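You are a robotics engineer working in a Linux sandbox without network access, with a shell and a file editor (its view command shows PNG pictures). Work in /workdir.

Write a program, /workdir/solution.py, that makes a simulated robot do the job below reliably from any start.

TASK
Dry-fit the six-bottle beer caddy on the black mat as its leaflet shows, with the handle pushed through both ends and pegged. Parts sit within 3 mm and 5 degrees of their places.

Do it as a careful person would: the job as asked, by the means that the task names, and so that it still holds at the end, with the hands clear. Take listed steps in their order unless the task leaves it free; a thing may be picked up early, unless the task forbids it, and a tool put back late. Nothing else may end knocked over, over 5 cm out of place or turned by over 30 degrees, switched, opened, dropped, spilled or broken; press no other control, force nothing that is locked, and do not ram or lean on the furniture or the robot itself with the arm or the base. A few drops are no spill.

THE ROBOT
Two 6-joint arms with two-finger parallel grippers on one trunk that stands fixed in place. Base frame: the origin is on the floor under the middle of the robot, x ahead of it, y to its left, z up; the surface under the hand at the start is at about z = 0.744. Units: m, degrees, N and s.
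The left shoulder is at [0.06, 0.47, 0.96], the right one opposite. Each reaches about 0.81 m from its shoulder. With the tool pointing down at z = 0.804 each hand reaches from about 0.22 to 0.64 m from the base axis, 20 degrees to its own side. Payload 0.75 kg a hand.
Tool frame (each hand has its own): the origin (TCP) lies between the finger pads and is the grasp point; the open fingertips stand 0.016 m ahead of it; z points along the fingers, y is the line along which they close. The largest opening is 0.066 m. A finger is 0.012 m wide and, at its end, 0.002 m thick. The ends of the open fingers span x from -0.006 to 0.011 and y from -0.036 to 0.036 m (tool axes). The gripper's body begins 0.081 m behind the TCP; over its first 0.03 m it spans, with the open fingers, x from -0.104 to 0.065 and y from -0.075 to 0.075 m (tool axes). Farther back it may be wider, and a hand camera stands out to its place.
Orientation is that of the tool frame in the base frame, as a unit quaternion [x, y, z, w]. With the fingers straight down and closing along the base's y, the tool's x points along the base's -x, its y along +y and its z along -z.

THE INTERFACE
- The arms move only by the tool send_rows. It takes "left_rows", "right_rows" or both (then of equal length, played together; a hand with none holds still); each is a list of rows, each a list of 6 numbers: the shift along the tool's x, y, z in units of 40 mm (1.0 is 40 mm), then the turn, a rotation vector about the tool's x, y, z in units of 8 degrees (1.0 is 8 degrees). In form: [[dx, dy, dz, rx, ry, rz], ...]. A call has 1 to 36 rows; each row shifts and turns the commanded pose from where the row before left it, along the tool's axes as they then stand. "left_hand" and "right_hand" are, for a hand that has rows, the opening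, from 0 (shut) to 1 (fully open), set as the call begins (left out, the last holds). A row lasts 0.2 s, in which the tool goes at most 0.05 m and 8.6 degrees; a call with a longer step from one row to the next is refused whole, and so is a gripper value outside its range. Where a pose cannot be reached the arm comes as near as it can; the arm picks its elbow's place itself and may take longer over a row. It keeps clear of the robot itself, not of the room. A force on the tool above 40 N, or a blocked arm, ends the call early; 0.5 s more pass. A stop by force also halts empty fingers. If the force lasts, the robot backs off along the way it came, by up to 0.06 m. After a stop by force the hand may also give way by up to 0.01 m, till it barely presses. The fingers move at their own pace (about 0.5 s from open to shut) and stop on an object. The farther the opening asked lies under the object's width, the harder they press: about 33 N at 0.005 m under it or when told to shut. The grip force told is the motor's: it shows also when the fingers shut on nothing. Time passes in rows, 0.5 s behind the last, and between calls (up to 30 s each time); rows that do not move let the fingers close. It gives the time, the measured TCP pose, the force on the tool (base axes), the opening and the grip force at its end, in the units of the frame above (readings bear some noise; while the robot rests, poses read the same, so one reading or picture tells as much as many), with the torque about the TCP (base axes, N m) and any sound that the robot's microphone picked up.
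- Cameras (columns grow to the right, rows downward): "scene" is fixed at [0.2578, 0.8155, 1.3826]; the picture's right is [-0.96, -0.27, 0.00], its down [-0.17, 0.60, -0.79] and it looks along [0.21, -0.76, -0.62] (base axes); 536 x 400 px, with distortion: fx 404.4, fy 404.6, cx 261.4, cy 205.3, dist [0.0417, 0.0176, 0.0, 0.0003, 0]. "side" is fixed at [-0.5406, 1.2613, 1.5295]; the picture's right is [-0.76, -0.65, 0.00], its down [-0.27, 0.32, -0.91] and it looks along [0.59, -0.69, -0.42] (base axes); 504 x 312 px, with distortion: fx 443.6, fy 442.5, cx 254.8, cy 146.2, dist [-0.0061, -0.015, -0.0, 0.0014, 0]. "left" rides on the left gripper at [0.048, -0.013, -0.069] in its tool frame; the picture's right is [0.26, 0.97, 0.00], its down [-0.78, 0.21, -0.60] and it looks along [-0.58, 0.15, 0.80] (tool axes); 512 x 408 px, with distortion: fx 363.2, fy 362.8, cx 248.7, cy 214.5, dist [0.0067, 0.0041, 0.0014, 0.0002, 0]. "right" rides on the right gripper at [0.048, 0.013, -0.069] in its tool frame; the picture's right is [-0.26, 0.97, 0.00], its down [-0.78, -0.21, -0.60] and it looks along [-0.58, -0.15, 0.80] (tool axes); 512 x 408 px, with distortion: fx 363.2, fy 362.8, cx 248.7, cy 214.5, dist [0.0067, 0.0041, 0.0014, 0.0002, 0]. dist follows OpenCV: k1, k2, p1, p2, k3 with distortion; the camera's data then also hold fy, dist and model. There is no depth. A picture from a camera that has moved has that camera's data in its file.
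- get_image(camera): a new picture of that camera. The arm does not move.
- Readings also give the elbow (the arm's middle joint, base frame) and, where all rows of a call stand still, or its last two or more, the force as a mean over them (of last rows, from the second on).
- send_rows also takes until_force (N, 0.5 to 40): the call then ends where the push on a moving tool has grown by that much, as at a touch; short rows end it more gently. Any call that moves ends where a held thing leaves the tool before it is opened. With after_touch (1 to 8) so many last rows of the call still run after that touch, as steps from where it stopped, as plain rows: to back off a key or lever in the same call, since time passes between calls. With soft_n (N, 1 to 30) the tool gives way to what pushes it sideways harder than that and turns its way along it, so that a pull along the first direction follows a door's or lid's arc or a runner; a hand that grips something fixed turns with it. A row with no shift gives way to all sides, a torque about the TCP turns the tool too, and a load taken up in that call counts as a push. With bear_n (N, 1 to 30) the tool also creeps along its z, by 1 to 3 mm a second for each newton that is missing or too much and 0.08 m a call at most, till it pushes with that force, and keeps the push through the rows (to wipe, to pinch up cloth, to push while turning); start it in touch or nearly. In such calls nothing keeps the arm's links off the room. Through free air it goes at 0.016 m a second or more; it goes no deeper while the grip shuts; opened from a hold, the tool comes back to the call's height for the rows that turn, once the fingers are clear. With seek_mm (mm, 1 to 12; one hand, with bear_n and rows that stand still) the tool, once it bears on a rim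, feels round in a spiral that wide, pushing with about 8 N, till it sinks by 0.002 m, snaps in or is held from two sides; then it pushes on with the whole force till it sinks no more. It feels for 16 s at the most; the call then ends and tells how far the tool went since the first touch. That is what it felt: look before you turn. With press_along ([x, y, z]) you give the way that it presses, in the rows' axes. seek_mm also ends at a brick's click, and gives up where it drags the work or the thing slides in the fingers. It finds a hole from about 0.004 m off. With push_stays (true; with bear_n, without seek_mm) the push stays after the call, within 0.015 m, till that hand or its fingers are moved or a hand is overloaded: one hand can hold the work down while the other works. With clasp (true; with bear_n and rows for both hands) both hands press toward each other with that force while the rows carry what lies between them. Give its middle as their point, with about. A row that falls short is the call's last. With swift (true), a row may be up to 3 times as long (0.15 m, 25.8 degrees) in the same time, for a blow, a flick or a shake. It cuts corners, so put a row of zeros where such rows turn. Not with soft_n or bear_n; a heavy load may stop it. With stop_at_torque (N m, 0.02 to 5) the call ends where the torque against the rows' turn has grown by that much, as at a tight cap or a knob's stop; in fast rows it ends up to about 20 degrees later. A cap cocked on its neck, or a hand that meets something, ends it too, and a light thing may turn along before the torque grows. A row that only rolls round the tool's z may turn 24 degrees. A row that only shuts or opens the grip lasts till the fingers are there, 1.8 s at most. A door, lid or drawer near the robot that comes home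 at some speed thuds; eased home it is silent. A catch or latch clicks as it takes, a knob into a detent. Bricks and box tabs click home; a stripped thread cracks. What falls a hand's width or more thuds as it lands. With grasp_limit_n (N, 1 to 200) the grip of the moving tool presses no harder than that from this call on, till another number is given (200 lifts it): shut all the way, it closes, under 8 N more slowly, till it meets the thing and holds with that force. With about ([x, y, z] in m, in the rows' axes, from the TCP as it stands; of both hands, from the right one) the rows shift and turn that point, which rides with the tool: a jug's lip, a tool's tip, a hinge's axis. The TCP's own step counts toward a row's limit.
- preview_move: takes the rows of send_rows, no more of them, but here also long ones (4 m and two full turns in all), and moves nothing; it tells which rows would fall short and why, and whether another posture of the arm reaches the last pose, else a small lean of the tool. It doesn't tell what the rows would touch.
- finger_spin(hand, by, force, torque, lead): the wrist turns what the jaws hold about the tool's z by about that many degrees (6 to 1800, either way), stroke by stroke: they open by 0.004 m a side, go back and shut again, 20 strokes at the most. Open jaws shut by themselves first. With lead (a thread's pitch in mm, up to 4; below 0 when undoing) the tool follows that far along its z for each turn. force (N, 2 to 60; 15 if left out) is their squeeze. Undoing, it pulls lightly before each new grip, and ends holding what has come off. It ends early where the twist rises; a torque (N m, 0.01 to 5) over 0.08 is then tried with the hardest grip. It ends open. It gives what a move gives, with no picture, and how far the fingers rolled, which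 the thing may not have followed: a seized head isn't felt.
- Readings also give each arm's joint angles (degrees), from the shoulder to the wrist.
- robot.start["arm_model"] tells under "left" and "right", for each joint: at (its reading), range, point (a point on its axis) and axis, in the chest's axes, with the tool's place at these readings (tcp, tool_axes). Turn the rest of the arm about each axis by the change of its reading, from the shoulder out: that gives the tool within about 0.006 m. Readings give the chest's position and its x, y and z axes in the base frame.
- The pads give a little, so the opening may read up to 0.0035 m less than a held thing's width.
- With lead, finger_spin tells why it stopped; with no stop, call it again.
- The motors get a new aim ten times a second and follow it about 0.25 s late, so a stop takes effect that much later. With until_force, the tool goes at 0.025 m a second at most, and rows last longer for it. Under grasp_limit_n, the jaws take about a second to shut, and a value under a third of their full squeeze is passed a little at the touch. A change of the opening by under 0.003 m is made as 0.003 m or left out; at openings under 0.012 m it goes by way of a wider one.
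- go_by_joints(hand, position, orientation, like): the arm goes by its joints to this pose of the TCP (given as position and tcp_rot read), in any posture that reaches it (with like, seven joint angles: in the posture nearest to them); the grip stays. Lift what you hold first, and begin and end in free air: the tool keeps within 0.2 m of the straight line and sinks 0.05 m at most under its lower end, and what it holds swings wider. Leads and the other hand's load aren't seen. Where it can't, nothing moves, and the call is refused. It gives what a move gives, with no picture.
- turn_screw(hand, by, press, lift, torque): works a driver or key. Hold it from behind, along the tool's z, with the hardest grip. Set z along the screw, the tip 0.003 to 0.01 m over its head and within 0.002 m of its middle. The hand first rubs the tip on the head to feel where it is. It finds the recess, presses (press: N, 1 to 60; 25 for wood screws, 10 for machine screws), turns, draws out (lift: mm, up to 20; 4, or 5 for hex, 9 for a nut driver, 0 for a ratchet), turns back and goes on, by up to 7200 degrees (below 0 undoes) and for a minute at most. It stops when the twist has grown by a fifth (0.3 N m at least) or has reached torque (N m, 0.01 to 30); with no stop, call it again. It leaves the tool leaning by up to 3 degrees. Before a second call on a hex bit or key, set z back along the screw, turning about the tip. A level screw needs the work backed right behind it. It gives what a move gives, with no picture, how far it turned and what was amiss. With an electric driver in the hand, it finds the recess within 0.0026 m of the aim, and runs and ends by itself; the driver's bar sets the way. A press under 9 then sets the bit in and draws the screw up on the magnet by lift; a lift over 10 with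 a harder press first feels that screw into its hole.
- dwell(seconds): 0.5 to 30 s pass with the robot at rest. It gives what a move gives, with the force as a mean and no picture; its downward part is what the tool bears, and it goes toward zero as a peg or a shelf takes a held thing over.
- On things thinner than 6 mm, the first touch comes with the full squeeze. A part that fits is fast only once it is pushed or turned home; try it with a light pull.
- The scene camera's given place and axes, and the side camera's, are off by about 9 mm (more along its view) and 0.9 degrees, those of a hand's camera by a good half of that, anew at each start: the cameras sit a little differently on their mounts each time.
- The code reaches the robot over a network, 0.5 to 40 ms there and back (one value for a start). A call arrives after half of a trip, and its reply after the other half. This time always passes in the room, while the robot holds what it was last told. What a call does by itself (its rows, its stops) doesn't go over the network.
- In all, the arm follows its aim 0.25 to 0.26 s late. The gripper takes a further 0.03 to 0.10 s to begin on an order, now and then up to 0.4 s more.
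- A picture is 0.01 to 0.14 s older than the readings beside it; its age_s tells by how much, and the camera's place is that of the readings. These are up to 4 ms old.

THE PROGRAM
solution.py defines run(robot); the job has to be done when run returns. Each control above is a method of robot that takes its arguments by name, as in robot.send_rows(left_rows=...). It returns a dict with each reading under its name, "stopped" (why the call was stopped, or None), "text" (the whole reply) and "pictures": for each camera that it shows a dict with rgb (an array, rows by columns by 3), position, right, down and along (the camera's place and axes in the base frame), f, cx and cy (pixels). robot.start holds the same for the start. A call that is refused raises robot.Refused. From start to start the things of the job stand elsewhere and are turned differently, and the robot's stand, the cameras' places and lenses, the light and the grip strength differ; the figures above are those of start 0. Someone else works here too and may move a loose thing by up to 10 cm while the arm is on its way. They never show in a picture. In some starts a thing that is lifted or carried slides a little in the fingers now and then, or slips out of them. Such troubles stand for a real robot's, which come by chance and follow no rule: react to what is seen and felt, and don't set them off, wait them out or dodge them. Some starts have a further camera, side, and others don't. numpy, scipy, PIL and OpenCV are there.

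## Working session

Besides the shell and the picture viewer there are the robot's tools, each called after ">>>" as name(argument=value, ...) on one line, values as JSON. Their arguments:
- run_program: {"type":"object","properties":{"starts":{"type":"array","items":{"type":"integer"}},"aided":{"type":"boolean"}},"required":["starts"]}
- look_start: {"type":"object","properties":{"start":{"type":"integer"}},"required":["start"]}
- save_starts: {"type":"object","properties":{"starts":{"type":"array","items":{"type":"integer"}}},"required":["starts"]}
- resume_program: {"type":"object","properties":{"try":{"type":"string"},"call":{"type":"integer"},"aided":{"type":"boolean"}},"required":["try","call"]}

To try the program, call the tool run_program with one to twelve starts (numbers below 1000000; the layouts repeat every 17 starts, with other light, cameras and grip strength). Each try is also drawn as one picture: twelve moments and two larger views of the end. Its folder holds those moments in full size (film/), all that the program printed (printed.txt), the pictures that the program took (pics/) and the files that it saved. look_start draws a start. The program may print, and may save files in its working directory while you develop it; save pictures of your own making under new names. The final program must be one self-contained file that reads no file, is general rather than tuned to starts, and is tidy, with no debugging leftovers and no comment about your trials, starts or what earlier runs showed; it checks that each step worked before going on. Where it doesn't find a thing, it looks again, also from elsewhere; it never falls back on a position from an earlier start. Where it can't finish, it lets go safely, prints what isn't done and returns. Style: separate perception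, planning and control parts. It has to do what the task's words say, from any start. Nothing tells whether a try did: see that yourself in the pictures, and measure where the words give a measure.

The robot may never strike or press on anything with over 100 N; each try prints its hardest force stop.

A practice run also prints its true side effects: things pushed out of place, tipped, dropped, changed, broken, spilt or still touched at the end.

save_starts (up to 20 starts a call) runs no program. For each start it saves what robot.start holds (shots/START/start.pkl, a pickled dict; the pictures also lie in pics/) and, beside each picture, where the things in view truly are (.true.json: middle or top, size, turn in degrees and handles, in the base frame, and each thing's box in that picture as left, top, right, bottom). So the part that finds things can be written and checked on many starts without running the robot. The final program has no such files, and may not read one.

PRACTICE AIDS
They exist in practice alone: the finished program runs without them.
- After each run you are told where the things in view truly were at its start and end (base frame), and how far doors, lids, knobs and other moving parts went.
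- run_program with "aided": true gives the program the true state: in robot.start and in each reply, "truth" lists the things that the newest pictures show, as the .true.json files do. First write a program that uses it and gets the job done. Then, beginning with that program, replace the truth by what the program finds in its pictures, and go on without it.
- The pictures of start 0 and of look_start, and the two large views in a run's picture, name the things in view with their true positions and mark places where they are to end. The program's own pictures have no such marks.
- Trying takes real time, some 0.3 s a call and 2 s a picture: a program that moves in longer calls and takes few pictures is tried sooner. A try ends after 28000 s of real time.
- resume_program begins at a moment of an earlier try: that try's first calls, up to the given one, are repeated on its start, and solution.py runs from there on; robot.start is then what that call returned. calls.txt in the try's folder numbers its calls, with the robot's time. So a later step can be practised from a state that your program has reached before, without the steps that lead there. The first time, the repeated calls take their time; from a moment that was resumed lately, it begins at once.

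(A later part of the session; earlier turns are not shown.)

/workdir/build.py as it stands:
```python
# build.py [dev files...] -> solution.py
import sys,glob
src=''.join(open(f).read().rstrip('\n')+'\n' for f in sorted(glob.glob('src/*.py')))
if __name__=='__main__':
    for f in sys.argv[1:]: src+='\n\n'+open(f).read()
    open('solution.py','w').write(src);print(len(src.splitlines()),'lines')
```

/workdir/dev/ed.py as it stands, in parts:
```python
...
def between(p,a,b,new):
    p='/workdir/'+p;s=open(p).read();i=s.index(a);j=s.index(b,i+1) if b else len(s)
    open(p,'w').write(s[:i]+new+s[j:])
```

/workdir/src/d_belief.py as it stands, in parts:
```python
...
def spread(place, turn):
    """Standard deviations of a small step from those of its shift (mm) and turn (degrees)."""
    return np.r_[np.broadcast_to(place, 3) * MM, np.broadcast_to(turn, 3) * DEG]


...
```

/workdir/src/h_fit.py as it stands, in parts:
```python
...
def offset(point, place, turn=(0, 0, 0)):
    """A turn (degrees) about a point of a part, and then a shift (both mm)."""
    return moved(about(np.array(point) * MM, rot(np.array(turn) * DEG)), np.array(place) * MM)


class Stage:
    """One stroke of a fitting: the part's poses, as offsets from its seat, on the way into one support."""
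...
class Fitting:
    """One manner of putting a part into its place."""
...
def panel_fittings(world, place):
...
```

```bash
cd /workdir && cat dev/trace.py dev/ex6.py dev/k.sh dev/lg.sh; cat src/bc_kit.py
```

```text
# ---- development tracing (appended to solution.py for practice runs only)
import time,pickle,os,traceback,functools,sys
np.set_printoptions(precision=2,suppress=True,linewidth=200)
LOG=open('log.txt','w');T0=time.time();STATE={'depth':0,'pic':0}
def say(*a): print('%4d %5.0f '%(STATE['rec'].n if 'rec' in STATE else 0,time.time()-T0)+'  '*STATE['depth']+' '.join(map(str,a)),file=LOG,flush=True)
class Rec:
    def __init__(s,robot,n=0): s.robot=robot;s.start=robot.start;s.Refused=robot.Refused;s.n=n;s.wait=0;s.last=robot.start;STATE['rec']=s
    def __getattr__(s,n):
        if n.startswith('__'): raise AttributeError(n)
        def f(**k):
            t=time.time();r=getattr(s.robot,n)(**k);s.wait+=time.time()-t;s.n+=1
            if n!='get_image':
                s.last=r
                odd=[l for l in r['text'].split('\n') if l.strip() and not l.startswith(('clock','left_','right_','chest')) and 'joints allow' not in l and 'stops so far' not in l]
                if odd or r['stopped']: say('TEXT',odd,r['stopped'])
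            return r
        return f
    def __reduce__(s): return (int,())
def nm(b): return b.name if isinstance(b,Hand) else b.kind.name.replace(' ','_')+str(STATE['world'].parts(b.kind).index(b)) if getattr(b,'kind',None) else 'fix'
def sp(v): return (np.asarray(v)/spread(1,1)).round(1)
def wrap(cls,name,before=None,after=None):
    f=getattr(cls,name)
    @functools.wraps(f)
    def g(self,*a,**k):
        if before: say(name,before(self,*a,**k));STATE['depth']+=1
        try: r=f(self,*a,**k)
        except Trouble as e: say(name,'TROUBLE',e);raise
        finally:
            if before: STATE['depth']-=1
        if after:
            m=after(self,r,*a,**k)
            if m is not None: say(name+' ->',m)
        return r
    setattr(cls,name,g)
def overlay(S,label):
    W=S.world;st=S.stretches(W.present()+list(W.hands.values()));s=2
    im=cv2.resize(S.picture.rgb[...,::-1].astype(np.uint8),None,fx=s,fy=s,interpolation=cv2.INTER_CUBIC)
    for i in range(len(st.pixel)):
        t=st.normal[i,::-1]*[1,-1]*st.length[i]*0.2
        a,b=[tuple(np.round((((st.pixel[i]+k*t)+0.5)*s-0.5)*16).astype(int)) for k in(1,-1)]
        cv2.line(im,a,b,(0,255,0),1,cv2.LINE_AA,4)
    cv2.putText(im,label,(4,30),0,1,(0,255,255),2);os.makedirs('ov',exist_ok=True);cv2.imwrite('ov/%s.jpg'%label,im)
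def ev(S): return ' '.join('%s %d/%.2f%s'%(nm(b),e.amount[0],e.support[0],'!' if e.against else '') for b,e in S.evidence.items() if e.amount[0]>60 and b.kind)
def after_look(c,S,name,*a):
    overlay(S,'%04d_%s'%(STATE['rec'].n,name));W=c.world;held=[W.held(h) for h in W.hands.values() if W.held(h)]
    return name+' '+ev(S)+''.join(' | inhand %s'%inhand(p) for p in held)
def inhand(p):
    G=inv(p.value);return '%s'%sp(gap(STATE.get('grip',G)@frame(place=PAD),G@frame(place=PAD)))
def hdesc(h,pose):
    T=pose@h.grip;return '%s c%s tilt %.0f head %.0f q%s cost %.1f'%(h.hand.name,(apply(h.grip,PAD)/MM).round(0),np.arccos(-T[2,2])/DEG,np.arctan2(T[1,2],T[0,2])/DEG,(h.hand.linkage.joints(T)/DEG).round(0),h.cost)
def st_arm(d,pose=None):
    n=d.hand.name;r=STATE['rec'].last;e='' if pose is None else 'err %s %.1f'%(((d.hand.pose[:3,3]-pose[:3,3])/MM).round(1),norm(gap(pose,d.hand.pose)[3:])/DEG)
    return '%s %s lead %s F %s w %.1f'%(n,e,((d.linkage.joints(d.aim)-d.hand.parent.read)/DEG),np.round(r[n+'_contact_force']),r[n+'_gripper_width']*1000)
wrap(Crew,'look',None,after_look)
wrap(Sighting,'regain',None,lambda S,r,b,*a:(overlay(S,'%04d_regain'%STATE['rec'].n),nm(b),r)[1:])
wrap(Drive,'travel',None,lambda d,r,space,c,*a:'%d corners q%s '%(len(c),(c[-1]/DEG).round(0))+st_arm(d,d.linkage.tool(c[-1])))
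wrap(Drive,'glide',None,lambda d,r,poses,*a,**k:st_arm(d,poses[-1]))
wrap(Drive,'settle',lambda d,pose,at,tol,*a:sp(gap(np.eye(4),inv(at)@pose@inv(d.hand.pose)@at)),lambda d,r,pose,at,tol,*a:(sp(gap(np.eye(4),inv(at)@pose@inv(d.hand.pose)@at))))
wrap(Drive,'grip',None,lambda d,r,*a,**k:st_arm(d))
def _take(H,h): STATE['grip']=h.grip;return nm(H.part)+' '+hdesc(h,H.part.pose)
wrap(Handling,'take',_take,lambda H,r,h:r and inhand(H.part))
def _fit(H,h): STATE['grip']=h.twin@STATE.get('grip',h.grip);return nm(H.part)+' fitting %.1f '%h.fitting.cost+hdesc(h,h.fitting.outline()[-1]@h.twin)
wrap(Handling,'fit',_fit,lambda H,r,h:(sp(H.world.misfit(H.part,h.fitting.place)[0]),'floor',sp(gap(H.world.mat.pose@ON_MAT,H.world.floor.pose))))
wrap(Handling,'line_up',lambda H,f,s:'',lambda H,r,f,s:'doubt %.2f'%H.question(f,s).doubt())
wrap(Handling,'stroke',lambda H,f,s:'',lambda H,r,f,s:r)
wrap(Handling,'remainder',None,lambda H,r,f,s:'%.1f of %.1f astray %.1f off %s'%(r[0]/MM,s.slack/MM,r[1]/MM,sp(gap(f.seat(s.mate)@s.path[-1],H.part.pose))))
wrap(Handling,'back_out',lambda H,f:'');wrap(Handling,'put_down',lambda H:'');wrap(Handling,'approach',None,lambda H,r,h:'REPLAN' if r is None else None)
def onb(T): b=inv(STATE['world'].bench.pose)@T;return '%s x%s z%s'%((b[:3,3]/MM+[552,-2,740]).round(0),b[:3,0].round(2),b[:3,2].round(2))
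wrap(Search,'seek',lambda S,p:nm(p),lambda S,r,p:(p.lost,onb(p.pose)))
wrap(Search,'sweep',lambda S,u:'%.0f'%u.odds.sum())
wrap(Crew,'inspect',lambda C,p,*a:nm(p)+' trust %s'%p.trust,lambda C,r,p,*a:'trust %s'%p.trust)
wrap(Finder,'best',None,lambda F,r,p:'%s score %.0f wit %d %s'%(onb(r[0]),r[1],len(F.witnesses(p,r[0])[0]),[tuple(int(v[0]) for v in c.weigh(Marks(p.shape.edges,p.shape.soft,300),r[0][None],1.5,p.kind.red)) for c in F.clues]))
wrap(Job,'inspect',None,lambda J,r,h:'CHECK handle off %.1f doubt %s pegs %s'%(r/MM,sp(h.doubt(J.world.floor)),[sp(J.world.misfit(p,p.place)[0])[0] for p in J.world.fitted(PEG)]));wrap(Job,'recover',lambda J:'');wrap(World,'adopt',None,lambda W,r,p,pl:(nm(p),r,sp(W.misfit(p,pl)[0])) if norm(W.misfit(p,pl)[0][:3])<.1 else None)
def _slide(S,b): STATE['pre']=b.pose
_sl=Sighting.slide
def _slide(S,b):
    p=b.pose;_sl(S,b)
    if not np.array_equal(p,b.pose): say('regain slide True',nm(b),sp(gap(p,b.pose)))
Sighting.slide=_slide
wrap(Planner,'plan',None,lambda P,r,f:[(h.hand.name,round(float(h.cost),1)) for h in r])
wrap(Handling,'drag',lambda H,h,t:h.name,lambda H,r,h,t:('floor',sp(gap(H.world.mat.pose@ON_MAT,H.world.floor.pose))))
def _send(d,r,aims,*a,**k):
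    p=d.world.held(d.hand)
    with open('joints.pkl','ab') as f: pickle.dump((STATE['rec'].n,d.hand.name,np.array([d.linkage.joints(x) for x in aims]),d.hand.parent.read,d.lead.way,d.lead.terms(d.hand.parent.read,d.lead.way),STATE['rec'].last['clock'],STATE['rec'].last[d.hand.name+'_contact_force'],sys._getframe(2).f_locals.get('free')),f)
wrap(Drive,'send',None,_send)
wrap(Lookout,'best',None,lambda L,r,*a,**k:'%s promise %.2f'%(L.hand.name,r[1]))
def dump(obj,path,keep=None):
    os.makedirs(os.path.dirname(path),exist_ok=True)
    known={id(Hand.Joints):'Hand.Joints'}
    for k,v in list(globals().items()):
        if isinstance(v,(Kind,Shape)) and k.isupper() or isinstance(v,type) and v.__module__==Kind.__module__: known[id(v)]=k
        if isinstance(v,Kind) and k.isupper():
            known[id(v.shape)]=k+'.shape'
            for i,p in enumerate(v.places): known[id(p)]='%s.places[%d]'%(k,i)
    for i,v in enumerate(RACKS): known[id(v)]='RACKS[%d]'%i
    class P(pickle.Pickler):
        def persistent_id(s,o):
            if isinstance(o,Rec): return 'rec'
            if id(o) in known: return known[id(o)]
            if isinstance(o,Sighting): return 'None'
            if isinstance(o,Picture):
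                t=o.told;rgb=o.rgb if o is keep else 0*o.rgb
                return dict(rgb=cv2.imencode('.png',rgb.astype(np.uint8))[1].tobytes(),f=o.given[0,0],fy=o.given[0,1],cx=o.given[1,0],cy=o.given[1,1],dist=o.dist,right=t[:3,0],down=t[:3,1],along=t[:3,2],position=t[:3,3])
    P(open(path,'wb')).dump(obj)
def checkpoint(obj,label):
    n=STATE['rec'].n;say('CHECKPOINT',label,n);dump(obj,'ck/%d.pkl'%n)
_look=Crew.look
def _look2(C,name,recent=None):
    STATE['recent']=recent;return _look(C,name,recent)
Crew.look=_look2
_abs=Sighting.absorb
def _abs2(S):
    if 'world' in STATE: dump((S.world,S.name,S.picture,STATE.get('recent')),'st/%04d.pkl'%STATE['rec'].n,S.picture)
    return _abs(S)
Sighting.absorb=_abs2
def unpersist(k):
    if isinstance(k,dict): return Picture(dict(k,rgb=cv2.imdecode(np.frombuffer(k['rgb'],np.uint8),1)))
    return STATE.get('rec') if k=='rec' else eval(k,globals())
def restore(path):
    class U(pickle.Unpickler):
        def persistent_load(s,k): return unpersist(k)
    return U(open(path,'rb')).load()

def guard(cls,name):
    f=getattr(cls,name)
    @functools.wraps(f)
    def g(self,*a,**k):
        try: return f(self,*a,**k)
        except Trouble: raise
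        except Exception: say('UNEXPECTED TROUBLE',traceback.format_exc());traceback.print_exc();raise
    setattr(cls,name,g)
for n in ('fill','survey','set_floor','centre','let_go','recover'): guard(Job,n)
def run(robot):
    cfg=eval(open('/workdir/dev/cfg').read());R=Rec(robot,cfg.get('call',0))
    try:
        if cfg.get('run'):
            J,first=restore('/workdir/runs/%s/ck/%d.pkl'%(cfg['run'],cfg['call']));J.sightings=[]
        else: J,first=Job(R),0
        STATE['world']=J.world;steps=J.steps();persist=Job.persist
        def traced(J,*step):
            k=next((k for k,s in enumerate(steps) if s is not None and len(s)==len(step) and all(a is b or a==b if not isinstance(a,np.ndarray) else a is b for a,b in zip(s[:4],step))),None)
            if k is not None: checkpoint((J,k),'%d %s'%(k,step[1].name if len(step)>1 else step[0].__name__))
            return persist(J,*step)
        Job.persist=traced;Job.steps=lambda J:steps[first:cfg.get('until',99)]
        J.run()
        for p in J.world.fitted(): say('END',nm(p),sp(gap(p.place,p.value) if p.kind is not FLOOR else gap(J.world.mat.pose@ON_MAT,p.pose)),'trust %s'%p.trust)
    except Exception: traceback.print_exc()
    print('calls',R.n,'wait %.0f total %.0f'%(R.wait,time.time()-T0))
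#!/bin/bash
# k.sh run [from] [to] : key lines of the log
W=${W:-150} /workdir/dev/lg.sh $1 $2 $3 | grep -v "TEXT ..stops so far[^,]*, the hardest at [0-9]* N.. None\|glide TROUBLE\|send TROUBLE" | grep "TROUBLE\| fit \|remainder\|adopt\|take [a-z]\|seek\|CHECK\|TEXT\|regain.*True\|END" | sed "s/remainder ->/rem/; s/fitting /f/; s/ of [0-9.]* astray/ a/; s/^ *\([0-9]*\) *[0-9]* */\1 /"
#!/bin/bash
# lg.sh run [from] [to] : condensed log
f=$(ls -d /workdir/runs/$1*/ | head -1)log.txt
grep -v 'joints allow a turn[^,]*, [-0-9.]*\]"\] None' $f | awk -v a=${2:-0} -v b=${3:-99999} '$1>=a && $1<=b' | sed 's/ lead \[[^]]*\]//; s/np.True_/T/; s/np.False_/F/; s/array//g; s/  */ /g' | cut -c1-${W:-190}


# ---------------------------------------------------------------- the kit and its bench

QUARTER = rz(90 * DEG)
TURNS_Z = [np.eye(4), frame(rz(np.pi))]
TURNS_XZ = TURNS_Z + [frame(rx(np.pi)), frame(ry(np.pi))]
ROLL = frame(rx(90 * DEG))  # leaves the handle unchanged but for its bores
MORTISE, CROSSING, SLOT, POST, BORE = 112, 35.85, 76.1, 84.5, 127.2  # mm from the floor's middle


class Kind:
    """One sort of part: its solid, the turns that leave it unchanged, and its places in the floor's axes."""

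    def __init__(self, name, shape, twins, places, red=False):
        self.name, self.shape, self.twins, self.places, self.red = name, shape, np.array(twins), places, red
        volumes = np.prod(2 * shape.boxes.halves, 1)
        self.weight, self.centre = 9.81 * 560 * volumes.sum(), volumes @ shape.boxes.poses[:, :3, 3] / volumes.sum()


def placed(turn, x, y, z):
    return frame(turn, np.array([x, y, z]) * MM)


def floor_kind():
    inner, outer = MORTISE - 6.4, MORTISE + 6.4
    mortises = [oblong(s * inner, s * outer, -40.5, 40.5) for s in (1, -1)]
    with_groove = mirrored([(inner, -3.4), (inner, -40.5), (outer, -40.5), (outer, 40.5), (inner, 40.5), (inner, 3.4)])
    outline = oblong(-132, 132, -95, 95)
    shape = Shape([Prism("xyz", outline, -18, -6, mortises), Prism("xyz", outline, -6, 0, [with_groove])],
                  boxes=Boxes.spanning((-inner, inner, -40.5, 40.5, -18, 0), (-132, 132, 40.5, 95, -18, 0), (-132, 132, -95, -40.5, -18, 0),
                                       (outer, 132, -40.5, 40.5, -18, 0), (-132, -outer, -40.5, 40.5, -18, 0)))
    return Kind("floor", shape, TURNS_Z, [])


def panel_kind():
    half = [(38, -16), (40, -14), (40, 0), (95, 0), (95, 90), (89.4, 90), (89.4, 103), (87.4, 105), (81.6, 105),
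            (79.6, 103), (79.6, 12), (72.6, 12), (72.6, 88.5), (71.1, 90), (63.7, 90), (63.7, 106), (27.8, 206.8),
            (27.3, 222.5), (21.2, 235), (8, 240)]
    side = Boxes.join([Boxes.spanning((79.6, 89.4, -6, 6, 90, 105)),
                       Boxes.spanning((-30, 0, -6, 6, 0, 107)).at(placed(ry(-np.arctan2(35.9, 100.8)), 63.7, 0, 106))])
    boxes = Boxes.join([Boxes.spanning((-40, 40, -6, 6, -16, 0), (-95, 95, -6, 6, 0, 90), (-63.7, 63.7, -6, 6, 90, 106),
                                       (-27.8, 27.8, -6, 6, 106, 240)), *[side.at(turn) for turn in TURNS_Z]])
    shape = Shape([Prism("xzy", mirrored(half), -6, 6, [oblong(-9.7, 9.7, 207.1, 226.6)])], boxes=boxes)
    return Kind("end panel", shape, TURNS_Z, [placed(QUARTER, s * MORTISE, 0, 0) for s in (1, -1)])


def long_divider_kind():
    outer, inner = CROSSING + 3.45, CROSSING - 3.45
    half = [(102, 0), (105, 3), (105, 76), (outer + 2, 76), (outer, 74), (outer, 41), (inner, 41), (inner, 74),
            (inner - 2, 76)]
    return Kind("long divider", Shape([Prism("xzy", mirrored(half), -3, 3)]), TURNS_Z, [placed(np.eye(3), 0, 0, -6)])


def short_divider_kind():
    half = [(3.5, 35.5), (3.5, 2), (5.5, 0), (67.5, 0), (67.5, 70)]
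    return Kind("short divider", Shape([Prism("xzy", mirrored(half), -3, 3)]), TURNS_Z,
                [placed(QUARTER, s * CROSSING, 0, 0) for s in (1, -1)])


def slat_kind(name, heights, red):
    shape = Shape([Prism("xyz", mirrored([(105.2, -6), (105.2, -2.9), (124, -2.9), (124, 2.9), (105.2, 2.9), (105.2, 6)]), -13, 13)],
                  boxes=Boxes.spanning((-105.2, 105.2, -6, 6, -13, 13), (-124, 124, -2.9, 2.9, -13, 13)))
    return Kind(name, shape, TURNS_XZ, [placed(np.eye(3), 0, s * SLOT, z) for z in heights for s in (1, -1)], red)


def rail_kind():
    holes = [oblong(s * MORTISE - 6.7, s * MORTISE + 6.7, -5.6, 5.6) for s in (1, -1)]
    return Kind("top rail", Shape([Prism("xyz", oblong(-130, 130, -16, 16), -5.5, 5.5, holes)]), TURNS_XZ,
                [placed(np.eye(3), 0, s * POST, 95.5) for s in (1, -1)])


def handle_kind():
    section = mirrored([(8.3, -9), (9, -8.3), (9, 8.3), (8.3, 9)])
    rims = [ring_mark(s * BORE, 0, z, 4.5) for s in (1, -1) for z in (9, -9)]
    return Kind("handle", Shape([Prism("yzx", section, -147.3, 147.3)], rims, rounded=True), TURNS_XZ,
                [placed(np.eye(3), 0, 0, 216.1)])


def peg_kind():
    shape = Shape([Prism("xyz", circle(0, 0, 7.5), 0, 25), Prism("xyz", circle(0, 0, 4), -26, 0)])
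    return Kind("peg", shape, [frame(rz(k * 15 * DEG)) for k in range(24)],
                [placed(np.eye(3), s * BORE, 0, 225.1) for s in (1, -1)], red=True)


FLOOR, PANEL, LONG, SHORT = floor_kind(), panel_kind(), long_divider_kind(), short_divider_kind()
PALE, RED = slat_kind("pale slat", (25, 77), False), slat_kind("red slat", (51,), True)
RAIL, HANDLE, PEG = rail_kind(), handle_kind(), peg_kind()
BOARDS = (PANEL, LONG, SHORT)  # the parts that stand on edge in their racks, and can lean there
SLIDING = (HANDLE, PEG)  # the parts that can still shift lengthwise when they are fitted
PEEPHOLE = Boxes.spanning((-10, 10, -0.1, 0.1, 207, 227))  # what shows through a panel's hole is too dark to be told
CADDY = Boxes.spanning((-135, 135, -100, 100, 0, 250))  # the room that it takes above its floor

# The bench's axes: the origin on the table under the mat's middle, x away from the robot, y to the left.
TABLE_HEIGHT = 0.74
MAT = Shape([block(-108.5, 108.5, -154.5, 154.5, 0, 2)])
ON_MAT = placed(QUARTER.T, 0, 0, 20)
NOTCHES = 187.2 + 42.1 * np.arange(6)


def racks():
    """The plates and racks that are screwed to the bench."""
    walls = np.r_[171, np.c_[NOTCHES - 6.6, NOTCHES + 6.6].ravel(), 413]
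    comb = [(171, 4), *[(y, z) for a, b in walls.reshape(-1, 2) for y, z in ((a, 10), (a, 19.5), (b, 19.5), (b, 10))][1:-1],
            (413, 4)]
    spans = [(-223.5, -203.4), (-63.2, -43.2)]
    teeth = Boxes.spanning(*[(*span, a, b, 4, 19.5) for span in spans for a, b in walls.reshape(-1, 2)])
    slats = [block(-266.5, 68, 165, 416, 0, 4), block(20.3, 56.3, 190.1, 295.3, 4, 32.2)]
    rails = [block(-273, -119, -140, 140, 0, 4), *[block(-271, -122, s * 75, s * 85, 4, 12) for s in (1, -1)]]
    boards = [block(-266.5, 68, -416, -165, 0, 4),
              *[block(-101, 9, a, b, 4, 21.6) for a, b in ((-201.3, -183), (-261.3, -208.7), (-323, -268.7), (-386.8, -336.6), (-413, -400.2))],
              *[block(-217 + t * 3.7, -217 + t * 15.3, -290.5 + s * 59.5, -290.5 + s * 80, 4, 28) for s in (1, -1) for t in (1, -1)]]
    holes = [ring_mark(38.3, y, 32.2, 4.9) for y in (215.1, 270.2)]
    return [Shape(slats + [Prism("yzx", comb, *span) for span in spans], holes, boxes=Boxes.join([teeth, Shape(slats).boxes])),
            Shape(rails), Shape(boards)]


RACKS = racks()
# Each part in its rack, with its play there along and across (mm) and in turn (degrees).
RACKED = [(FLOOR, ON_MAT, (6, 6, 2.5)), *[(PANEL, placed(np.eye(3), -47, y, 22), (2, 0.7, 0.3)) for y in (-330.3, -393.8)],
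          (LONG, placed(QUARTER, -217, -290.7, 8), (5, 0.5, 0.3)),
          *[(SHORT, placed(np.eye(3), -47, y, 6), (4, 0.7, 0.3)) for y in (-205.3, -265.3)],
          *[(RED if k < 2 else PALE, placed(np.eye(3), -133, y, 23), (7, 0.6, 0.3)) for k, y in enumerate(NOTCHES)],
          *[(RAIL, placed(QUARTER, x, 0, 17.5), (6, 5, 2.5)) for x in (-140, -202)],
          (HANDLE, placed(QUARTER, -260, -10, 21), (15, 6, 2.5))]
# The table, the wall, the leaflet and the neighbours' things, none of which may be touched.
TABLE = Boxes.spanning((-310, 500, -1500, 1500, -60, 0))
TABLE_TOP = Shape([block(-307, 330, -1500, 439, -40, 0), block(-400, 330, 444.3, 1500, -40, 0)], boxes=TABLE)
STRAYS = Boxes.spanning((-310, 330, -432, 600, 0, 65))  # where a part may lie while it is not known where
SURROUNDINGS = Boxes.join([
    Boxes.spanning((330, 500, -1500, 1500, 0, 1200), (-310, 330, -1100, -432, 0, 45), (-310, 330, 600, 1500, 0, 140),
                   (130, 330, -1100, -470, 0, 260)),
    Boxes.spanning((0, 120, -50, 400, 0, 295)).at(placed(ry(28 * DEG), 128, 0, 0))])
```

```bash
cd /workdir && W=230 dev/lg.sh 052_start179 170 222
```

```text
 170 212 glide -> right err [1.4 0.6 1. ] 0.4 F [ 1. 1. -5.] w 40.6
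 170 212 plan -> [('left', 1.0)]
 170 212 fit end_panel1 fitting 0.0 left c[ 0. -0. 131.] tilt 68 head -5 q[ 50. 40. 89. -100. 42. -56.] cost 1.0
 171 214 travel -> 3 corners q[ 20. -22. 108. 0. 80. 20.] right err [-0.7 -1.7 1.9] 0.7 F [8. 3. 4.] w 40.6
 173 218 travel -> 3 corners q[ 50. 35. 88. -93. 41. -66.] left err [0.3 0.4 9. ] 1.0 F [ 6. -8. -2.] w 11.6
 173 218 line_up 
 173 218 best -> right promise 1.62
 175 220 travel -> 2 corners q[50. 29. 82. 10. 49. 28.] right err [-0.5 -1.5 0. ] 0.1 F [ -9. -11. 1.] w 66.0
 176 221 regain -> ('red_slat0', False)
 176 221 regain -> ('end_panel0', False)
 176 222 look -> right floor0 1893/0.64 end_panel0 342/0.38! end_panel1 575/0.63 red_slat0 451/0.32! red_slat1 142/0.59 top_rail0 1336/0.62 | inhand [ 0.1 0. -0.1 0.6 -0.3 -0.6]
 177 223 glide -> left err [ 1.2 1.2 -3.9] 0.5 F [-7. 9. 3.] w 11.6
 178 224 regain -> ('red_slat0', False)
 178 224 look -> right floor0 1642/0.65 end_panel0 283/0.35 end_panel1 887/0.53 red_slat0 340/0.24! red_slat1 71/0.62 top_rail0 1327/0.63 | inhand [ 0.1 0. -0.4 0.6 -0.1 -0.4]
 178 224 settle [-0.4 -1.1 4.2 0.3 -0.5 -0.4]
 182 226 settle -> [ 0.4 -1. 1.9 -0.6 -0.6 -0.1]
 183 227 regain -> ('red_slat0', False)
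 183 227 look -> right floor0 1643/0.62 end_panel0 260/0.43 end_panel1 886/0.51 red_slat0 350/0.24! red_slat1 83/0.50 top_rail0 1319/0.60 | inhand [ 0.1 0. -0.3 0.6 0. -0.4]
 183 227 settle [ 1. -0.7 1.7 -0.5 -0.7 -0.2]
 184 227 settle -> [ 1.2 -0.4 1.3 -0.6 -0.6 -0.1]
 184 227 line_up -> doubt 0.85
 184 227 stroke 
 185 229 glide -> left err [-0.5 -1.9 6. ] 0.8 F [-0. 1. 6.] w 11.6
 186 229 regain -> ('red_slat0', False)
 186 230 look -> right floor0 1536/0.64 end_panel0 274/0.37 end_panel1 863/0.52 red_slat0 392/0.18! top_rail0 1325/0.55 | inhand [ 0.1 0. -0.5 0.6 0.4 -0.1]
 186 230 remainder -> 5.8 of 4.0 astray 3.3 off [ 1.4 -2.6 5.9 -0.4 -0.4 -0.2]
 186 230 stroke -> False
 187 230 glide -> left err [ 0.5 -1.8 2.1] 0.3 F [ 1. 1. -10.] w 11.6
 187 230 line_up 
 187 231 best -> right promise 0.93
 188 232 travel -> 3 corners q[52. 24. 78. -9. 54. 37.] right err [ 0.6 -1.2 -0.5] 0.1 F [ 1. 0. -7.] w 66.0
 189 233 look -> right floor0 1222/0.53 end_panel0 765/0.50 end_panel1 1253/0.51 | inhand [ 0.1 0. -0.3 0.6 0.4 -0.2]
 190 233 glide -> left err [-1.7 -1.1 1.8] 0.3 F [-1. -0. 3.] w 11.6
 191 234 look -> right floor0 1191/0.57 end_panel0 775/0.51 end_panel1 1229/0.54 | inhand [ 0.1 0. -0.2 0.5 0.4 -0.2]
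 191 234 settle [ 1.6 1.6 -1.9 0.1 0.1 0.2]
 194 236 settle -> [ 0.5 0.4 -0.6 0.3 -0. 0.1]
 195 236 look -> right floor0 1203/0.54 end_panel0 747/0.53 end_panel1 1229/0.54 | inhand [ 0.1 0.1 -0.2 0.5 0.4 -0.2]
 195 236 settle [ 0.7 0.1 -0.2 0.2 -0. 0. ]
 195 236 settle -> [ 0.7 0.1 -0.2 0.2 -0. 0. ]
 195 236 line_up -> doubt 0.51
 195 236 stroke 
 196 238 glide -> left err [ 3.2 -0.9 5.4] 0.8 F [ 1. -2. 5.] w 11.6
 197 239 look -> right floor0 1059/0.55 end_panel0 751/0.52 end_panel1 1134/0.52 | inhand [ 0.1 -0. -0.2 0.4 1.2 -0.2]
 197 239 remainder -> 5.7 of 4.0 astray 3.6 off [ 3.3 -1.2 5.8 -0. -0. 0.1]
 197 239 stroke -> False
 198 239 glide -> left err [ 1.7 -0.8 -1. ] 0.2 F [ 11. -13. -10.] w 11.6
 198 239 line_up 
 198 240 best -> right promise 0.79
 199 241 look -> right floor0 1223/0.55 end_panel0 740/0.49 end_panel1 1223/0.55 | inhand [ 0. 0. -0.2 0.4 1.1 -0.3]
 200 242 glide -> left err [ 1.4 0.2 -1.8] 0.3 F [-0. 2. 3.] w 11.6
 201 243 look -> right floor0 1203/0.53 end_panel0 753/0.52 end_panel1 1185/0.55 | inhand [ 0.1 0. -0.2 0.4 1.2 -0.2]
 201 243 settle [-0.8 -0.9 2. -0.2 -0.2 -0.1]
 205 245 settle -> [ 0.7 -1. 0.5 -0.3 0.2 0.1]
 206 245 look -> right floor0 1202/0.54 end_panel0 729/0.52 end_panel1 1165/0.52 | inhand [ 0.1 0. -0.2 0.4 1.2 -0.2]
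 206 245 settle [ 0.9 -1. 0.5 -0.3 0.2 0.1]
 207 246 settle -> [ 0.7 0.3 -0.8 -0.2 0.2 0.3]
 208 247 look -> right floor0 1202/0.54 end_panel0 729/0.50 end_panel1 1180/0.52 | inhand [ 0.1 0. -0.1 0.4 1.1 -0.2]
 208 247 settle [ 0.6 0.1 -1. -0.1 0.2 0.3]
 208 247 settle -> [ 0.6 0.1 -1. -0.1 0.2 0.3]
 208 247 line_up -> doubt 0.47
 208 247 stroke 
 209 248 glide -> left err [ 1. -1.9 5.4] 0.8 F [ 4. -4. 4.] w 11.6
 210 249 look -> right floor0 1046/0.58 end_panel0 738/0.56 end_panel1 1077/0.51 | inhand [-0. 0. -0. 0.3 1.8 -0.1]
 210 249 remainder -> 5.8 of 4.0 astray 3.0 off [ 1.1 -2.5 5.9 -0.3 -0. -0.1]
 210 249 stroke -> False
 211 250 glide -> left err [-0.9 -0.2 -0.7] 0.3 F [ 10. -13. -10.] w 11.6
 211 250 line_up 
 211 250 best -> right promise 0.79
 212 252 look -> right floor0 1212/0.57 end_panel0 726/0.53 end_panel1 1197/0.52 | inhand [-0.1 0. -0.1 0.4 1.8 -0.1]
 213 252 glide -> left err [-0.1 -0.5 2.1] 0.4 F [-8. 10. 2.] w 11.6
 214 253 look -> right floor0 1212/0.55 end_panel0 715/0.53 end_panel1 1186/0.52 | inhand [ 0. 0. -0. 0.3 1.8 -0.2]
 214 253 settle [-0.3 1.1 -1.7 0.2 0.2 0.1]
 216 254 settle -> [-0.8 0.2 -0.9 0.3 0.2 -0.4]
 216 254 line_up -> doubt 1.09
 216 254 stroke 
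 217 256 glide -> left err [ 1.1 -0.2 3.5] 0.7 F [-0. -1. 5.] w 11.6
 218 257 look -> right floor0 1124/0.54 end_panel0 726/0.52 end_panel1 1014/0.50 | inhand [-0.2 -0. -0.2 0.1 2.4 -0.6]
 218 257 remainder -> 4.0 of 4.0 astray 2.2 off [ 1.4 1.6 3.9 0.9 -0. 0. ]
 218 257 stroke -> False
 219 258 glide -> left err [-0. 1.1 -1.2] 0.1 F [ 9. -11. -10.] w 11.6
 219 258 back_out 
 220 258 glide -> left err [-0.9 -0.5 -1.8] 0.7 F [ 9. -13. -9.] w 11.6
 221 259 glide -> left err [-1.3 -0.3 -0.7] 0.1 F [ 10. -12. -9.] w 11.6
 221 259 fit TROUBLE the end panel does not go in
 221 259 recover 
 222 260 look -> left end_panel1 991/0.60 | inhand [-0.9 0.1 0.9 0.1 2.4 -0.6]
 222 260 plan -> [('left', 1.0)]
 222 260 fit end_panel1 fitting 0.0 left c[ 0. -0. 129.] tilt 70 head -4 q[ 50. 41. 90. -104. 44. -52.] cost 1.0
```

```bash
cd /workdir && cp -r src src_bak_ctx17 && cat dev/ed.py && python3 - <<'E'
exec(open('dev/ed.py').read())
between('src/h_fit.py','def panel_fittings','def long_divider_fittings','''def panel_fittings(world, place):
    """The panel is tilted, so that the far inner corner of its tenon dips into the mortise and is drawn against both walls."""
    tip, inward = (0, 0, -16), np.sign(place[0, 3])

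    def stages(wiggle):
        strokes = [(-1.5, -wiggle - 1, 23, 1), (-1.5, -wiggle - 1, 15, 1), (-1.5, wiggle, 13.5, 1), (wiggle - 1, wiggle - 1, 12, 0.8),
                   (0, 0, 9, 0.5)]
        path = [offset(tip, (x, inward * y, z), tilt * np.array([-5 * inward, 2, 0])) for x, y, z, tilt in strokes]
        return [Stage(0, spread((1, 0.7, 2), (1, 0.7, 0.35)), path, 4),
                Stage(0, None, [path[-1], offset(tip, (0, 0, 6)), offset(tip, (0, 0, -2))], 4)]

    return [Fitting(world, place, [(world.floor, tip)], offset(tip, (0, 0, 45)), stages)]


''')
E
sed -n 70,95p src/h_fit.py; echo "dict(until=4, run='052_start179', call=153)" > dev/cfg; python3 build.py dev/trace.py dev/ex6.py
```

```text
def sub(p,*pairs):
    p='/workdir/'+p;s=open(p).read()
    for a,b in zip(pairs[::2],pairs[1::2]):
        assert a in s,(p,a)
        s=s.replace(a,b)
    open(p,'w').write(s)
def between(p,a,b,new):
    p='/workdir/'+p;s=open(p).read();i=s.index(a);j=s.index(b,i+1) if b else len(s)
    open(p,'w').write(s[:i]+new+s[j:])

    def stages(wiggle):
        strokes = [(-1.5, -wiggle - 1, 23, 1), (-1.5, -wiggle - 1, 15, 1), (-1.5, wiggle, 13.5, 1), (wiggle - 1, wiggle - 1, 12, 0.8),
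                   (0, 0, 9, 0.5)]
        path = [offset(tip, (x, inward * y, z), tilt * np.array([-5 * inward, 2, 0])) for x, y, z, tilt in strokes]
        return [Stage(0, spread((1, 0.7, 2), (1, 0.7, 0.35)), path, 4),
                Stage(0, None, [path[-1], offset(tip, (0, 0, 6)), offset(tip, (0, 0, -2))], 4)]

    return [Fitting(world, place, [(world.floor, tip)], offset(tip, (0, 0, 45)), stages)]


def long_divider_fittings(world, place):
    """It passes between the end panels askew, and may lean toward the robot until it stands in the groove."""
    foot = (0, 0, 0)

    def fitting(lean, skew_):
        def pose(across, up, turn=0):
            dip = 105 * abs(np.sin(turn * DEG)) * np.sin(lean * DEG)
            return offset(foot, (0, across, up + dip), (lean, 0, 0)) @ frame(rz(turn * DEG))

        def stages(wiggle):
            path = [pose(0, 12, skew_ / 5), pose(0, 11), pose(0, 4.5), pose(wiggle, 3.5), pose(-wiggle, 2.5), pose(0, 0)]
            return [Stage(0, spread((0.6, 0.5, 2), (2, 0.4, 0.4)), path, 5)]

        return Fitting(world, place, [(world.floor, foot)], pose(0, 25, skew_), stages, lean / 10)

3625 lines
```

>>> resume_program(try="052_start179", call=153)

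```text
start 179: the program ran to its end; ended at 364 s after 59 calls; force stops 0; side effects: none; picture: runs/053_start179/film.png
truly, at the start (base frame, m): caddy floor middle [0.552, -0.002, 0.751], turned -90.0 degrees; end panel middle [0.505, -0.332, 0.874], turned 0.0 degrees; pale slat middle [0.419, 0.395, 0.763], turned 0.0 degrees; red slat middle [0.419, 0.226, 0.763], turned 0.0 degrees; pale slat middle [0.419, 0.311, 0.763], turned 0.0 degrees; top rail middle [0.35, -0.002, 0.757], turned -90.0 degrees; short divider middle [0.505, -0.207, 0.781], turned 0.0 degrees; handle peg middle [0.584, 0.298, 0.772], turned 129.0 degrees; end panel middle [0.505, -0.396, 0.874], turned 0.0 degrees; pale slat middle [0.419, 0.353, 0.763], turned 0.0 degrees; red slat middle [0.481, 0.159, 0.754], turned 180.0 degrees; pale slat middle [0.419, 0.269, 0.763], turned 0.0 degrees; top rail middle [0.412, -0.002, 0.757], turned -90.0 degrees; short divider middle [0.505, -0.267, 0.781], turned 0.0 degrees; handle peg middle [0.265, 0.201, 0.766], turned -52.0 degrees; long divider middle [0.335, -0.293, 0.786], turned -90.0 degrees
truly, at the end (base frame, m): caddy floor middle [0.551, -0.004, 0.751], turned -94.0 degrees; end panel middle [0.543, -0.116, 0.872], turned -4.0 degrees; pale slat middle [0.419, 0.395, 0.763], turned 0.0 degrees; red slat middle [0.419, 0.226, 0.763], turned 0.0 degrees; pale slat middle [0.419, 0.311, 0.763], turned 0.0 degrees; top rail middle [0.35, -0.002, 0.757], turned -90.0 degrees; short divider middle [0.505, -0.207, 0.781], turned 0.0 degrees; handle peg middle [0.584, 0.298, 0.772], turned 129.0 degrees; end panel middle [0.558, 0.107, 0.872], turned 176.0 degrees; pale slat middle [0.419, 0.353,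 0.763], turned 0.0 degrees; red slat middle [0.481, 0.159, 0.754], turned 180.0 degrees; pale slat middle [0.419, 0.269, 0.763], turned 0.0 degrees; top rail middle [0.412, -0.002, 0.757], turned -90.0 degrees; short divider middle [0.505, -0.267, 0.781], turned 0.0 degrees; handle peg middle [0.265, 0.201, 0.766], turned -52.0 degrees; long divider middle [0.335, -0.293, 0.786], turned -90.0 degrees
Not done: one long divider is not fitted; one short divider is not fitted; one short divider is not fitted; one red slat is not fitted; one red slat is not fitted; one pale slat is not fitted; one pale slat is not fitted; one pale slat is not fitted; one pale slat is not fitted; one top rail is not fitted; one top rail is not fitted; one handle is not fitted; one peg is not fitted; one peg is not fitted
calls 212 wait 40 total 123
```

```bash
cd /workdir && W=200 dev/lg.sh 053_start179 170 222 | grep -v regain
```

```text
 170 86 glide -> right err [0.3 1. 2.8] 0.6 F [ 2. 3. -6.] w 40.6
 170 86 plan -> [('left', 1.0)]
 170 86 fit end_panel1 fitting 0.0 left c[ -1. -0. 130.] tilt 75 head -4 q[ 50. 43. 90. -111. 48. -45.] cost 1.0
 171 88 travel -> 3 corners q[ 20. -22. 108. 0. 80. 20.] right err [-0.7 -1.6 3.2] 0.7 F [9. 3. 4.] w 40.6
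 173 91 travel -> 4 corners q[ 50. 37. 90. -106. 46. -52.] left err [-1.6 0.4 1.4] 0.4 F [ 1. -2. 3.] w 11.6
 173 91 line_up 
 173 92 best -> right promise 1.01
 175 93 travel -> 3 corners q[ 52. 25. 103. -15. 20. 23.] right err [ 0.1 -0.6 -0.4] 0.4 F [-7. -9. 2.] w 66.0
 176 94 look -> right floor0 1618/0.60 end_panel0 277/0.60 end_panel1 1261/0.59 red_slat0 143/0.36! top_rail0 602/0.75 | inhand [-0.8 0.1 1.2 0.7 0.2 0. ]
 177 95 glide -> left err [1.1 0.6 0.8] 0.5 F [-8. 12. 3.] w 11.6
 178 96 look -> right floor0 1548/0.62 end_panel0 253/0.59 end_panel1 1215/0.53 top_rail0 600/0.76 | inhand [-0.9 0.1 1.2 0.7 0.2 0. ]
 178 96 settle [-2.3 0.5 -0.9 0.4 0.3 -0.1]
 180 97 settle -> [-1. -0.6 1.2 -0.2 -0.1 -0.3]
 181 98 look -> right floor0 1522/0.61 end_panel0 216/0.71 end_panel1 1200/0.55 top_rail0 612/0.74 | inhand [-0.9 0.1 1.2 0.7 0.1 -0. ]
 181 98 settle [-1.2 -0.8 1.2 -0.3 0. -0.2]
 181 98 settle -> [-1.2 -0.8 1.2 -0.3 0. -0.2]
 181 98 line_up -> doubt 0.53
 181 98 stroke 
 182 99 glide -> left err [ 0.9 -0.9 3.7] 0.7 F [ 9. -11. -7.] w 11.6
 183 100 look -> right floor0 1450/0.62 end_panel0 212/0.66 end_panel1 1130/0.55 top_rail0 582/0.74 | inhand [-1.2 0.1 0.9 0.3 0.6 -0.6]
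 183 100 remainder -> 4.6 of 4.0 astray 3.0 off [1.5 2.4 4.5 1.3 0. 0.1]
 183 100 stroke -> False
 184 101 glide -> left err [ 0.5 -1.2 -0.1] 0.3 F [ 0. 0. -10.] w 11.6
 184 101 line_up 
 184 101 best -> right promise 0.70
 185 102 look -> right floor0 1536/0.64 end_panel0 202/0.64 end_panel1 1219/0.56 top_rail0 583/0.75 | inhand [-1.3 0.1 1. 0.2 0.4 -0.5]
 186 102 glide -> left err [ 0.2 -2.5 0.4] 0.3 F [ 1. -3. 3.] w 11.6
 186 102 settle [-0.9 2.7 -0.4 0. 0.2 0.3]
 189 103 settle -> [-0.2 0.7 1.5 -0.1 0.3 0.2]
 190 104 look -> right floor0 1494/0.63 end_panel0 203/0.57 end_panel1 1188/0.56 top_rail0 575/0.74 | inhand [-1.2 0.1 1.1 0.2 0.4 -0.5]
 190 104 settle [ 0. 1.1 1.8 -0.1 0.3 0.2]
 194 106 settle -> [ 0.9 1.1 2.1 -0.3 0.4 0.1]
 194 106 line_up -> doubt 0.93
 194 106 stroke 
 195 108 glide -> left err [ 0.8 -1.8 5.7] 0.9 F [ 9. -12. -7.] w 11.6
 196 109 look -> right floor0 1350/0.62 end_panel0 204/0.70 end_panel1 1169/0.58 top_rail0 573/0.58 | inhand [-1.4 0.1 0.9 0.4 0. -0.4]
 196 109 remainder -> 6.4 of 4.0 astray 5.2 off [ 3.6 -2.7 6.6 -0.8 -1.1 0. ]
 196 109 stroke -> False
 197 109 glide -> left err [ 0.7 -1.4 -1.2] 0.3 F [ 1. 1. -10.] w 11.6
 197 109 line_up 
 197 110 best -> right promise 0.72
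 198 111 look -> right floor0 1565/0.63 end_panel0 204/0.68 end_panel1 1239/0.54 top_rail0 573/0.50 | inhand [-1.5 0.1 1. 0.4 -0.1 -0.4]
 199 111 glide -> left err [ 0. -1.5 2.7] 0.5 F [ 10. -12. -7.] w 11.6
 199 111 settle [-1.4 2.3 -2.7 0.3 0.4 0. ]
 201 112 settle -> [ 0.1 0. -0.3 0.1 -0.1 0.1]
 202 113 look -> right floor0 1577/0.63 end_panel0 205/0.68 end_panel1 1201/0.53 top_rail0 574/0.55 | inhand [-1.5 0.2 0.9 0.4 -0.2 -0.4]
 202 113 settle [ 0.2 -0.1 0.1 0.1 -0.1 0. ]
 202 113 settle -> [ 0.2 -0.1 0.1 0.1 -0.1 0. ]
 202 113 line_up -> doubt 0.53
 202 113 stroke 
 203 115 glide -> left err [1.8 0.6 2. ] 0.5 F [ 10. -12. -9.] w 11.6
 204 116 look -> right floor0 1413/0.63 end_panel0 205/0.75 end_panel1 1095/0.57 top_rail0 573/0.64 | inhand [-1.7 0.2 1. 0.7 0.5 -0.7]
 204 116 remainder -> 2.8 of 4.0 astray 2.7 off [ 1.3 2.3 2.7 0.7 0.4 -0.4]
 204 116 stroke -> True
 204 116 stroke 
 205 117 glide -> left err [1.3 0.2 2.6] 0.9 F [ 10. -11. -9.] w 11.6
 206 117 glide -> left err [0.6 1.5 1.9] 0.6 F [ 0. -0. 5.] w 11.6
 207 118 look -> right floor0 1380/0.63 end_panel0 205/0.73 end_panel1 1013/0.61 top_rail0 573/0.72 | inhand [-1.5 0.1 1. 0.9 0.9 -0.3]
 207 118 remainder -> 1.7 of 4.0 astray 1.2 off [ 0. 1.1 1.7 0.1 0.1 -0.2]
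 207 118 stroke -> True
 208 119 grip -> left F [0. 0. 3.] w 39.6
 209 119 glide -> left err [ 0.5 1.4 -0.8] 0.6 F [ 7. -9. -9.] w 39.6
 210 120 look -> right floor0 1379/0.63 end_panel0 205/0.73 end_panel1 1156/0.56 top_rail0 573/0.73
 210 120 fit -> (([ 0.2, 0.3, -0.5, -0.2, 0.2, 0.1]), 'floor', ([ 2.1, -2.1, 1.5, 0.3, 0. , -3.7]))
 210 120 adopt -> ('end_panel1', T, ([ 0.2, 0.3, -0.5, -0.2, 0.2, 0.1]))
 211 122 travel -> 4 corners q[ 20. -22. 108. 0. 80. 20.] left err [ 0.2 -0.3 1.6] 0.5 F [ 7. -3. 4.] w 39.6
 212 123 travel -> 3 corners q[ 20. -22. 108. 0. 80. 20.] right err [ 2.6 2.6 -0. ] 0.6 F [10. 3. 4.] w 66.0
 212 123 END floor0 [ 2.1 -2.1 1.5 0.3 0. -3.7] trust [3. 3.]
 212 123 END end_panel0 [ 0.2 0.1 -0.7 -0.6 -0.2 0. ] trust [3. 3.]
 212 123 END end_panel1 [ 0.2 0.3 -0.5 -0.2 0.2 0.1] trust [3. 3.]
```

```bash
cd /workdir && python3 - <<'E'
exec(open('dev/ed.py').read())
between('src/h_fit.py','        strokes = [(-1.5, -wiggle - 1, 23, 1)','                Stage(0, None, [path[-1], offset(tip, (0, 0, 6))','''        strokes = [(-4, -5, 23, 1), (-4, -5, 14.5 - wiggle, 1), (0, wiggle, 13 - wiggle, 1), (0, 1, 8, 0.6)]
        path = [offset(tip, (x, inward * y, z), tilt * np.array([-5 * inward, 2, 0])) for x, y, z, tilt in strokes]
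        return [Stage(0, spread((1.5, 1.2, 2), (1, 0.7, 0.35)), path, 5.5),
''')
E
python3 build.py dev/trace.py dev/ex6.py
```

```text
3624 lines
```

>>> resume_program(try="052_start179", call=153)

```text
start 179: the program ran to its end; ended at 347 s after 42 calls; force stops 0; side effects: none; picture: runs/054_start179/film.png
truly, at the start (base frame, m): caddy floor middle [0.552, -0.002, 0.751], turned -90.0 degrees; end panel middle [0.505, -0.332, 0.874], turned 0.0 degrees; pale slat middle [0.419, 0.395, 0.763], turned 0.0 degrees; red slat middle [0.419, 0.226, 0.763], turned 0.0 degrees; pale slat middle [0.419, 0.311, 0.763], turned 0.0 degrees; top rail middle [0.35, -0.002, 0.757], turned -90.0 degrees; short divider middle [0.505, -0.207, 0.781], turned 0.0 degrees; handle peg middle [0.584, 0.298, 0.772], turned 129.0 degrees; end panel middle [0.505, -0.396, 0.874], turned 0.0 degrees; pale slat middle [0.419, 0.353, 0.763], turned 0.0 degrees; red slat middle [0.481, 0.159, 0.754], turned 180.0 degrees; pale slat middle [0.419, 0.269, 0.763], turned 0.0 degrees; top rail middle [0.412, -0.002, 0.757], turned -90.0 degrees; short divider middle [0.505, -0.267, 0.781], turned 0.0 degrees; handle peg middle [0.265, 0.201, 0.766], turned -52.0 degrees; long divider middle [0.335, -0.293, 0.786], turned -90.0 degrees
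truly, at the end (base frame, m): caddy floor middle [0.551, -0.004, 0.751], turned -94.0 degrees; end panel middle [0.543, -0.116, 0.872], turned -4.0 degrees; pale slat middle [0.419, 0.395, 0.763], turned 0.0 degrees; red slat middle [0.419, 0.226, 0.763], turned 0.0 degrees; pale slat middle [0.419, 0.311, 0.763], turned 0.0 degrees; top rail middle [0.35, -0.002, 0.757], turned -90.0 degrees; short divider middle [0.505, -0.207, 0.781], turned 0.0 degrees; handle peg middle [0.584, 0.298, 0.772], turned 129.0 degrees; end panel middle [0.558, 0.107, 0.872], turned 176.0 degrees; pale slat middle [0.419, 0.353, 0.763], turned 0.0 degrees; red slat middle [0.481, 0.159, 0.754], turned 180.0 degrees; pale slat middle [0.419, 0.269, 0.763], turned 0.0 degrees; top rail middle [0.412, -0.002, 0.757], turned -90.0 degrees; short divider middle [0.505, -0.267, 0.781], turned 0.0 degrees; handle peg middle [0.265, 0.201, 0.766], turned -52.0 degrees; long divider middle [0.335, -0.293, 0.786], turned -90.0 degrees
Not done: one long divider is not fitted; one short divider is not fitted; one short divider is not fitted; one red slat is not fitted; one red slat is not fitted; one pale slat is not fitted; one pale slat is not fitted; one pale slat is not fitted; one pale slat is not fitted; one top rail is not fitted; one top rail is not fitted; one handle is not fitted; one peg is not fitted; one peg is not fitted
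calls 195 wait 31 total 38
```

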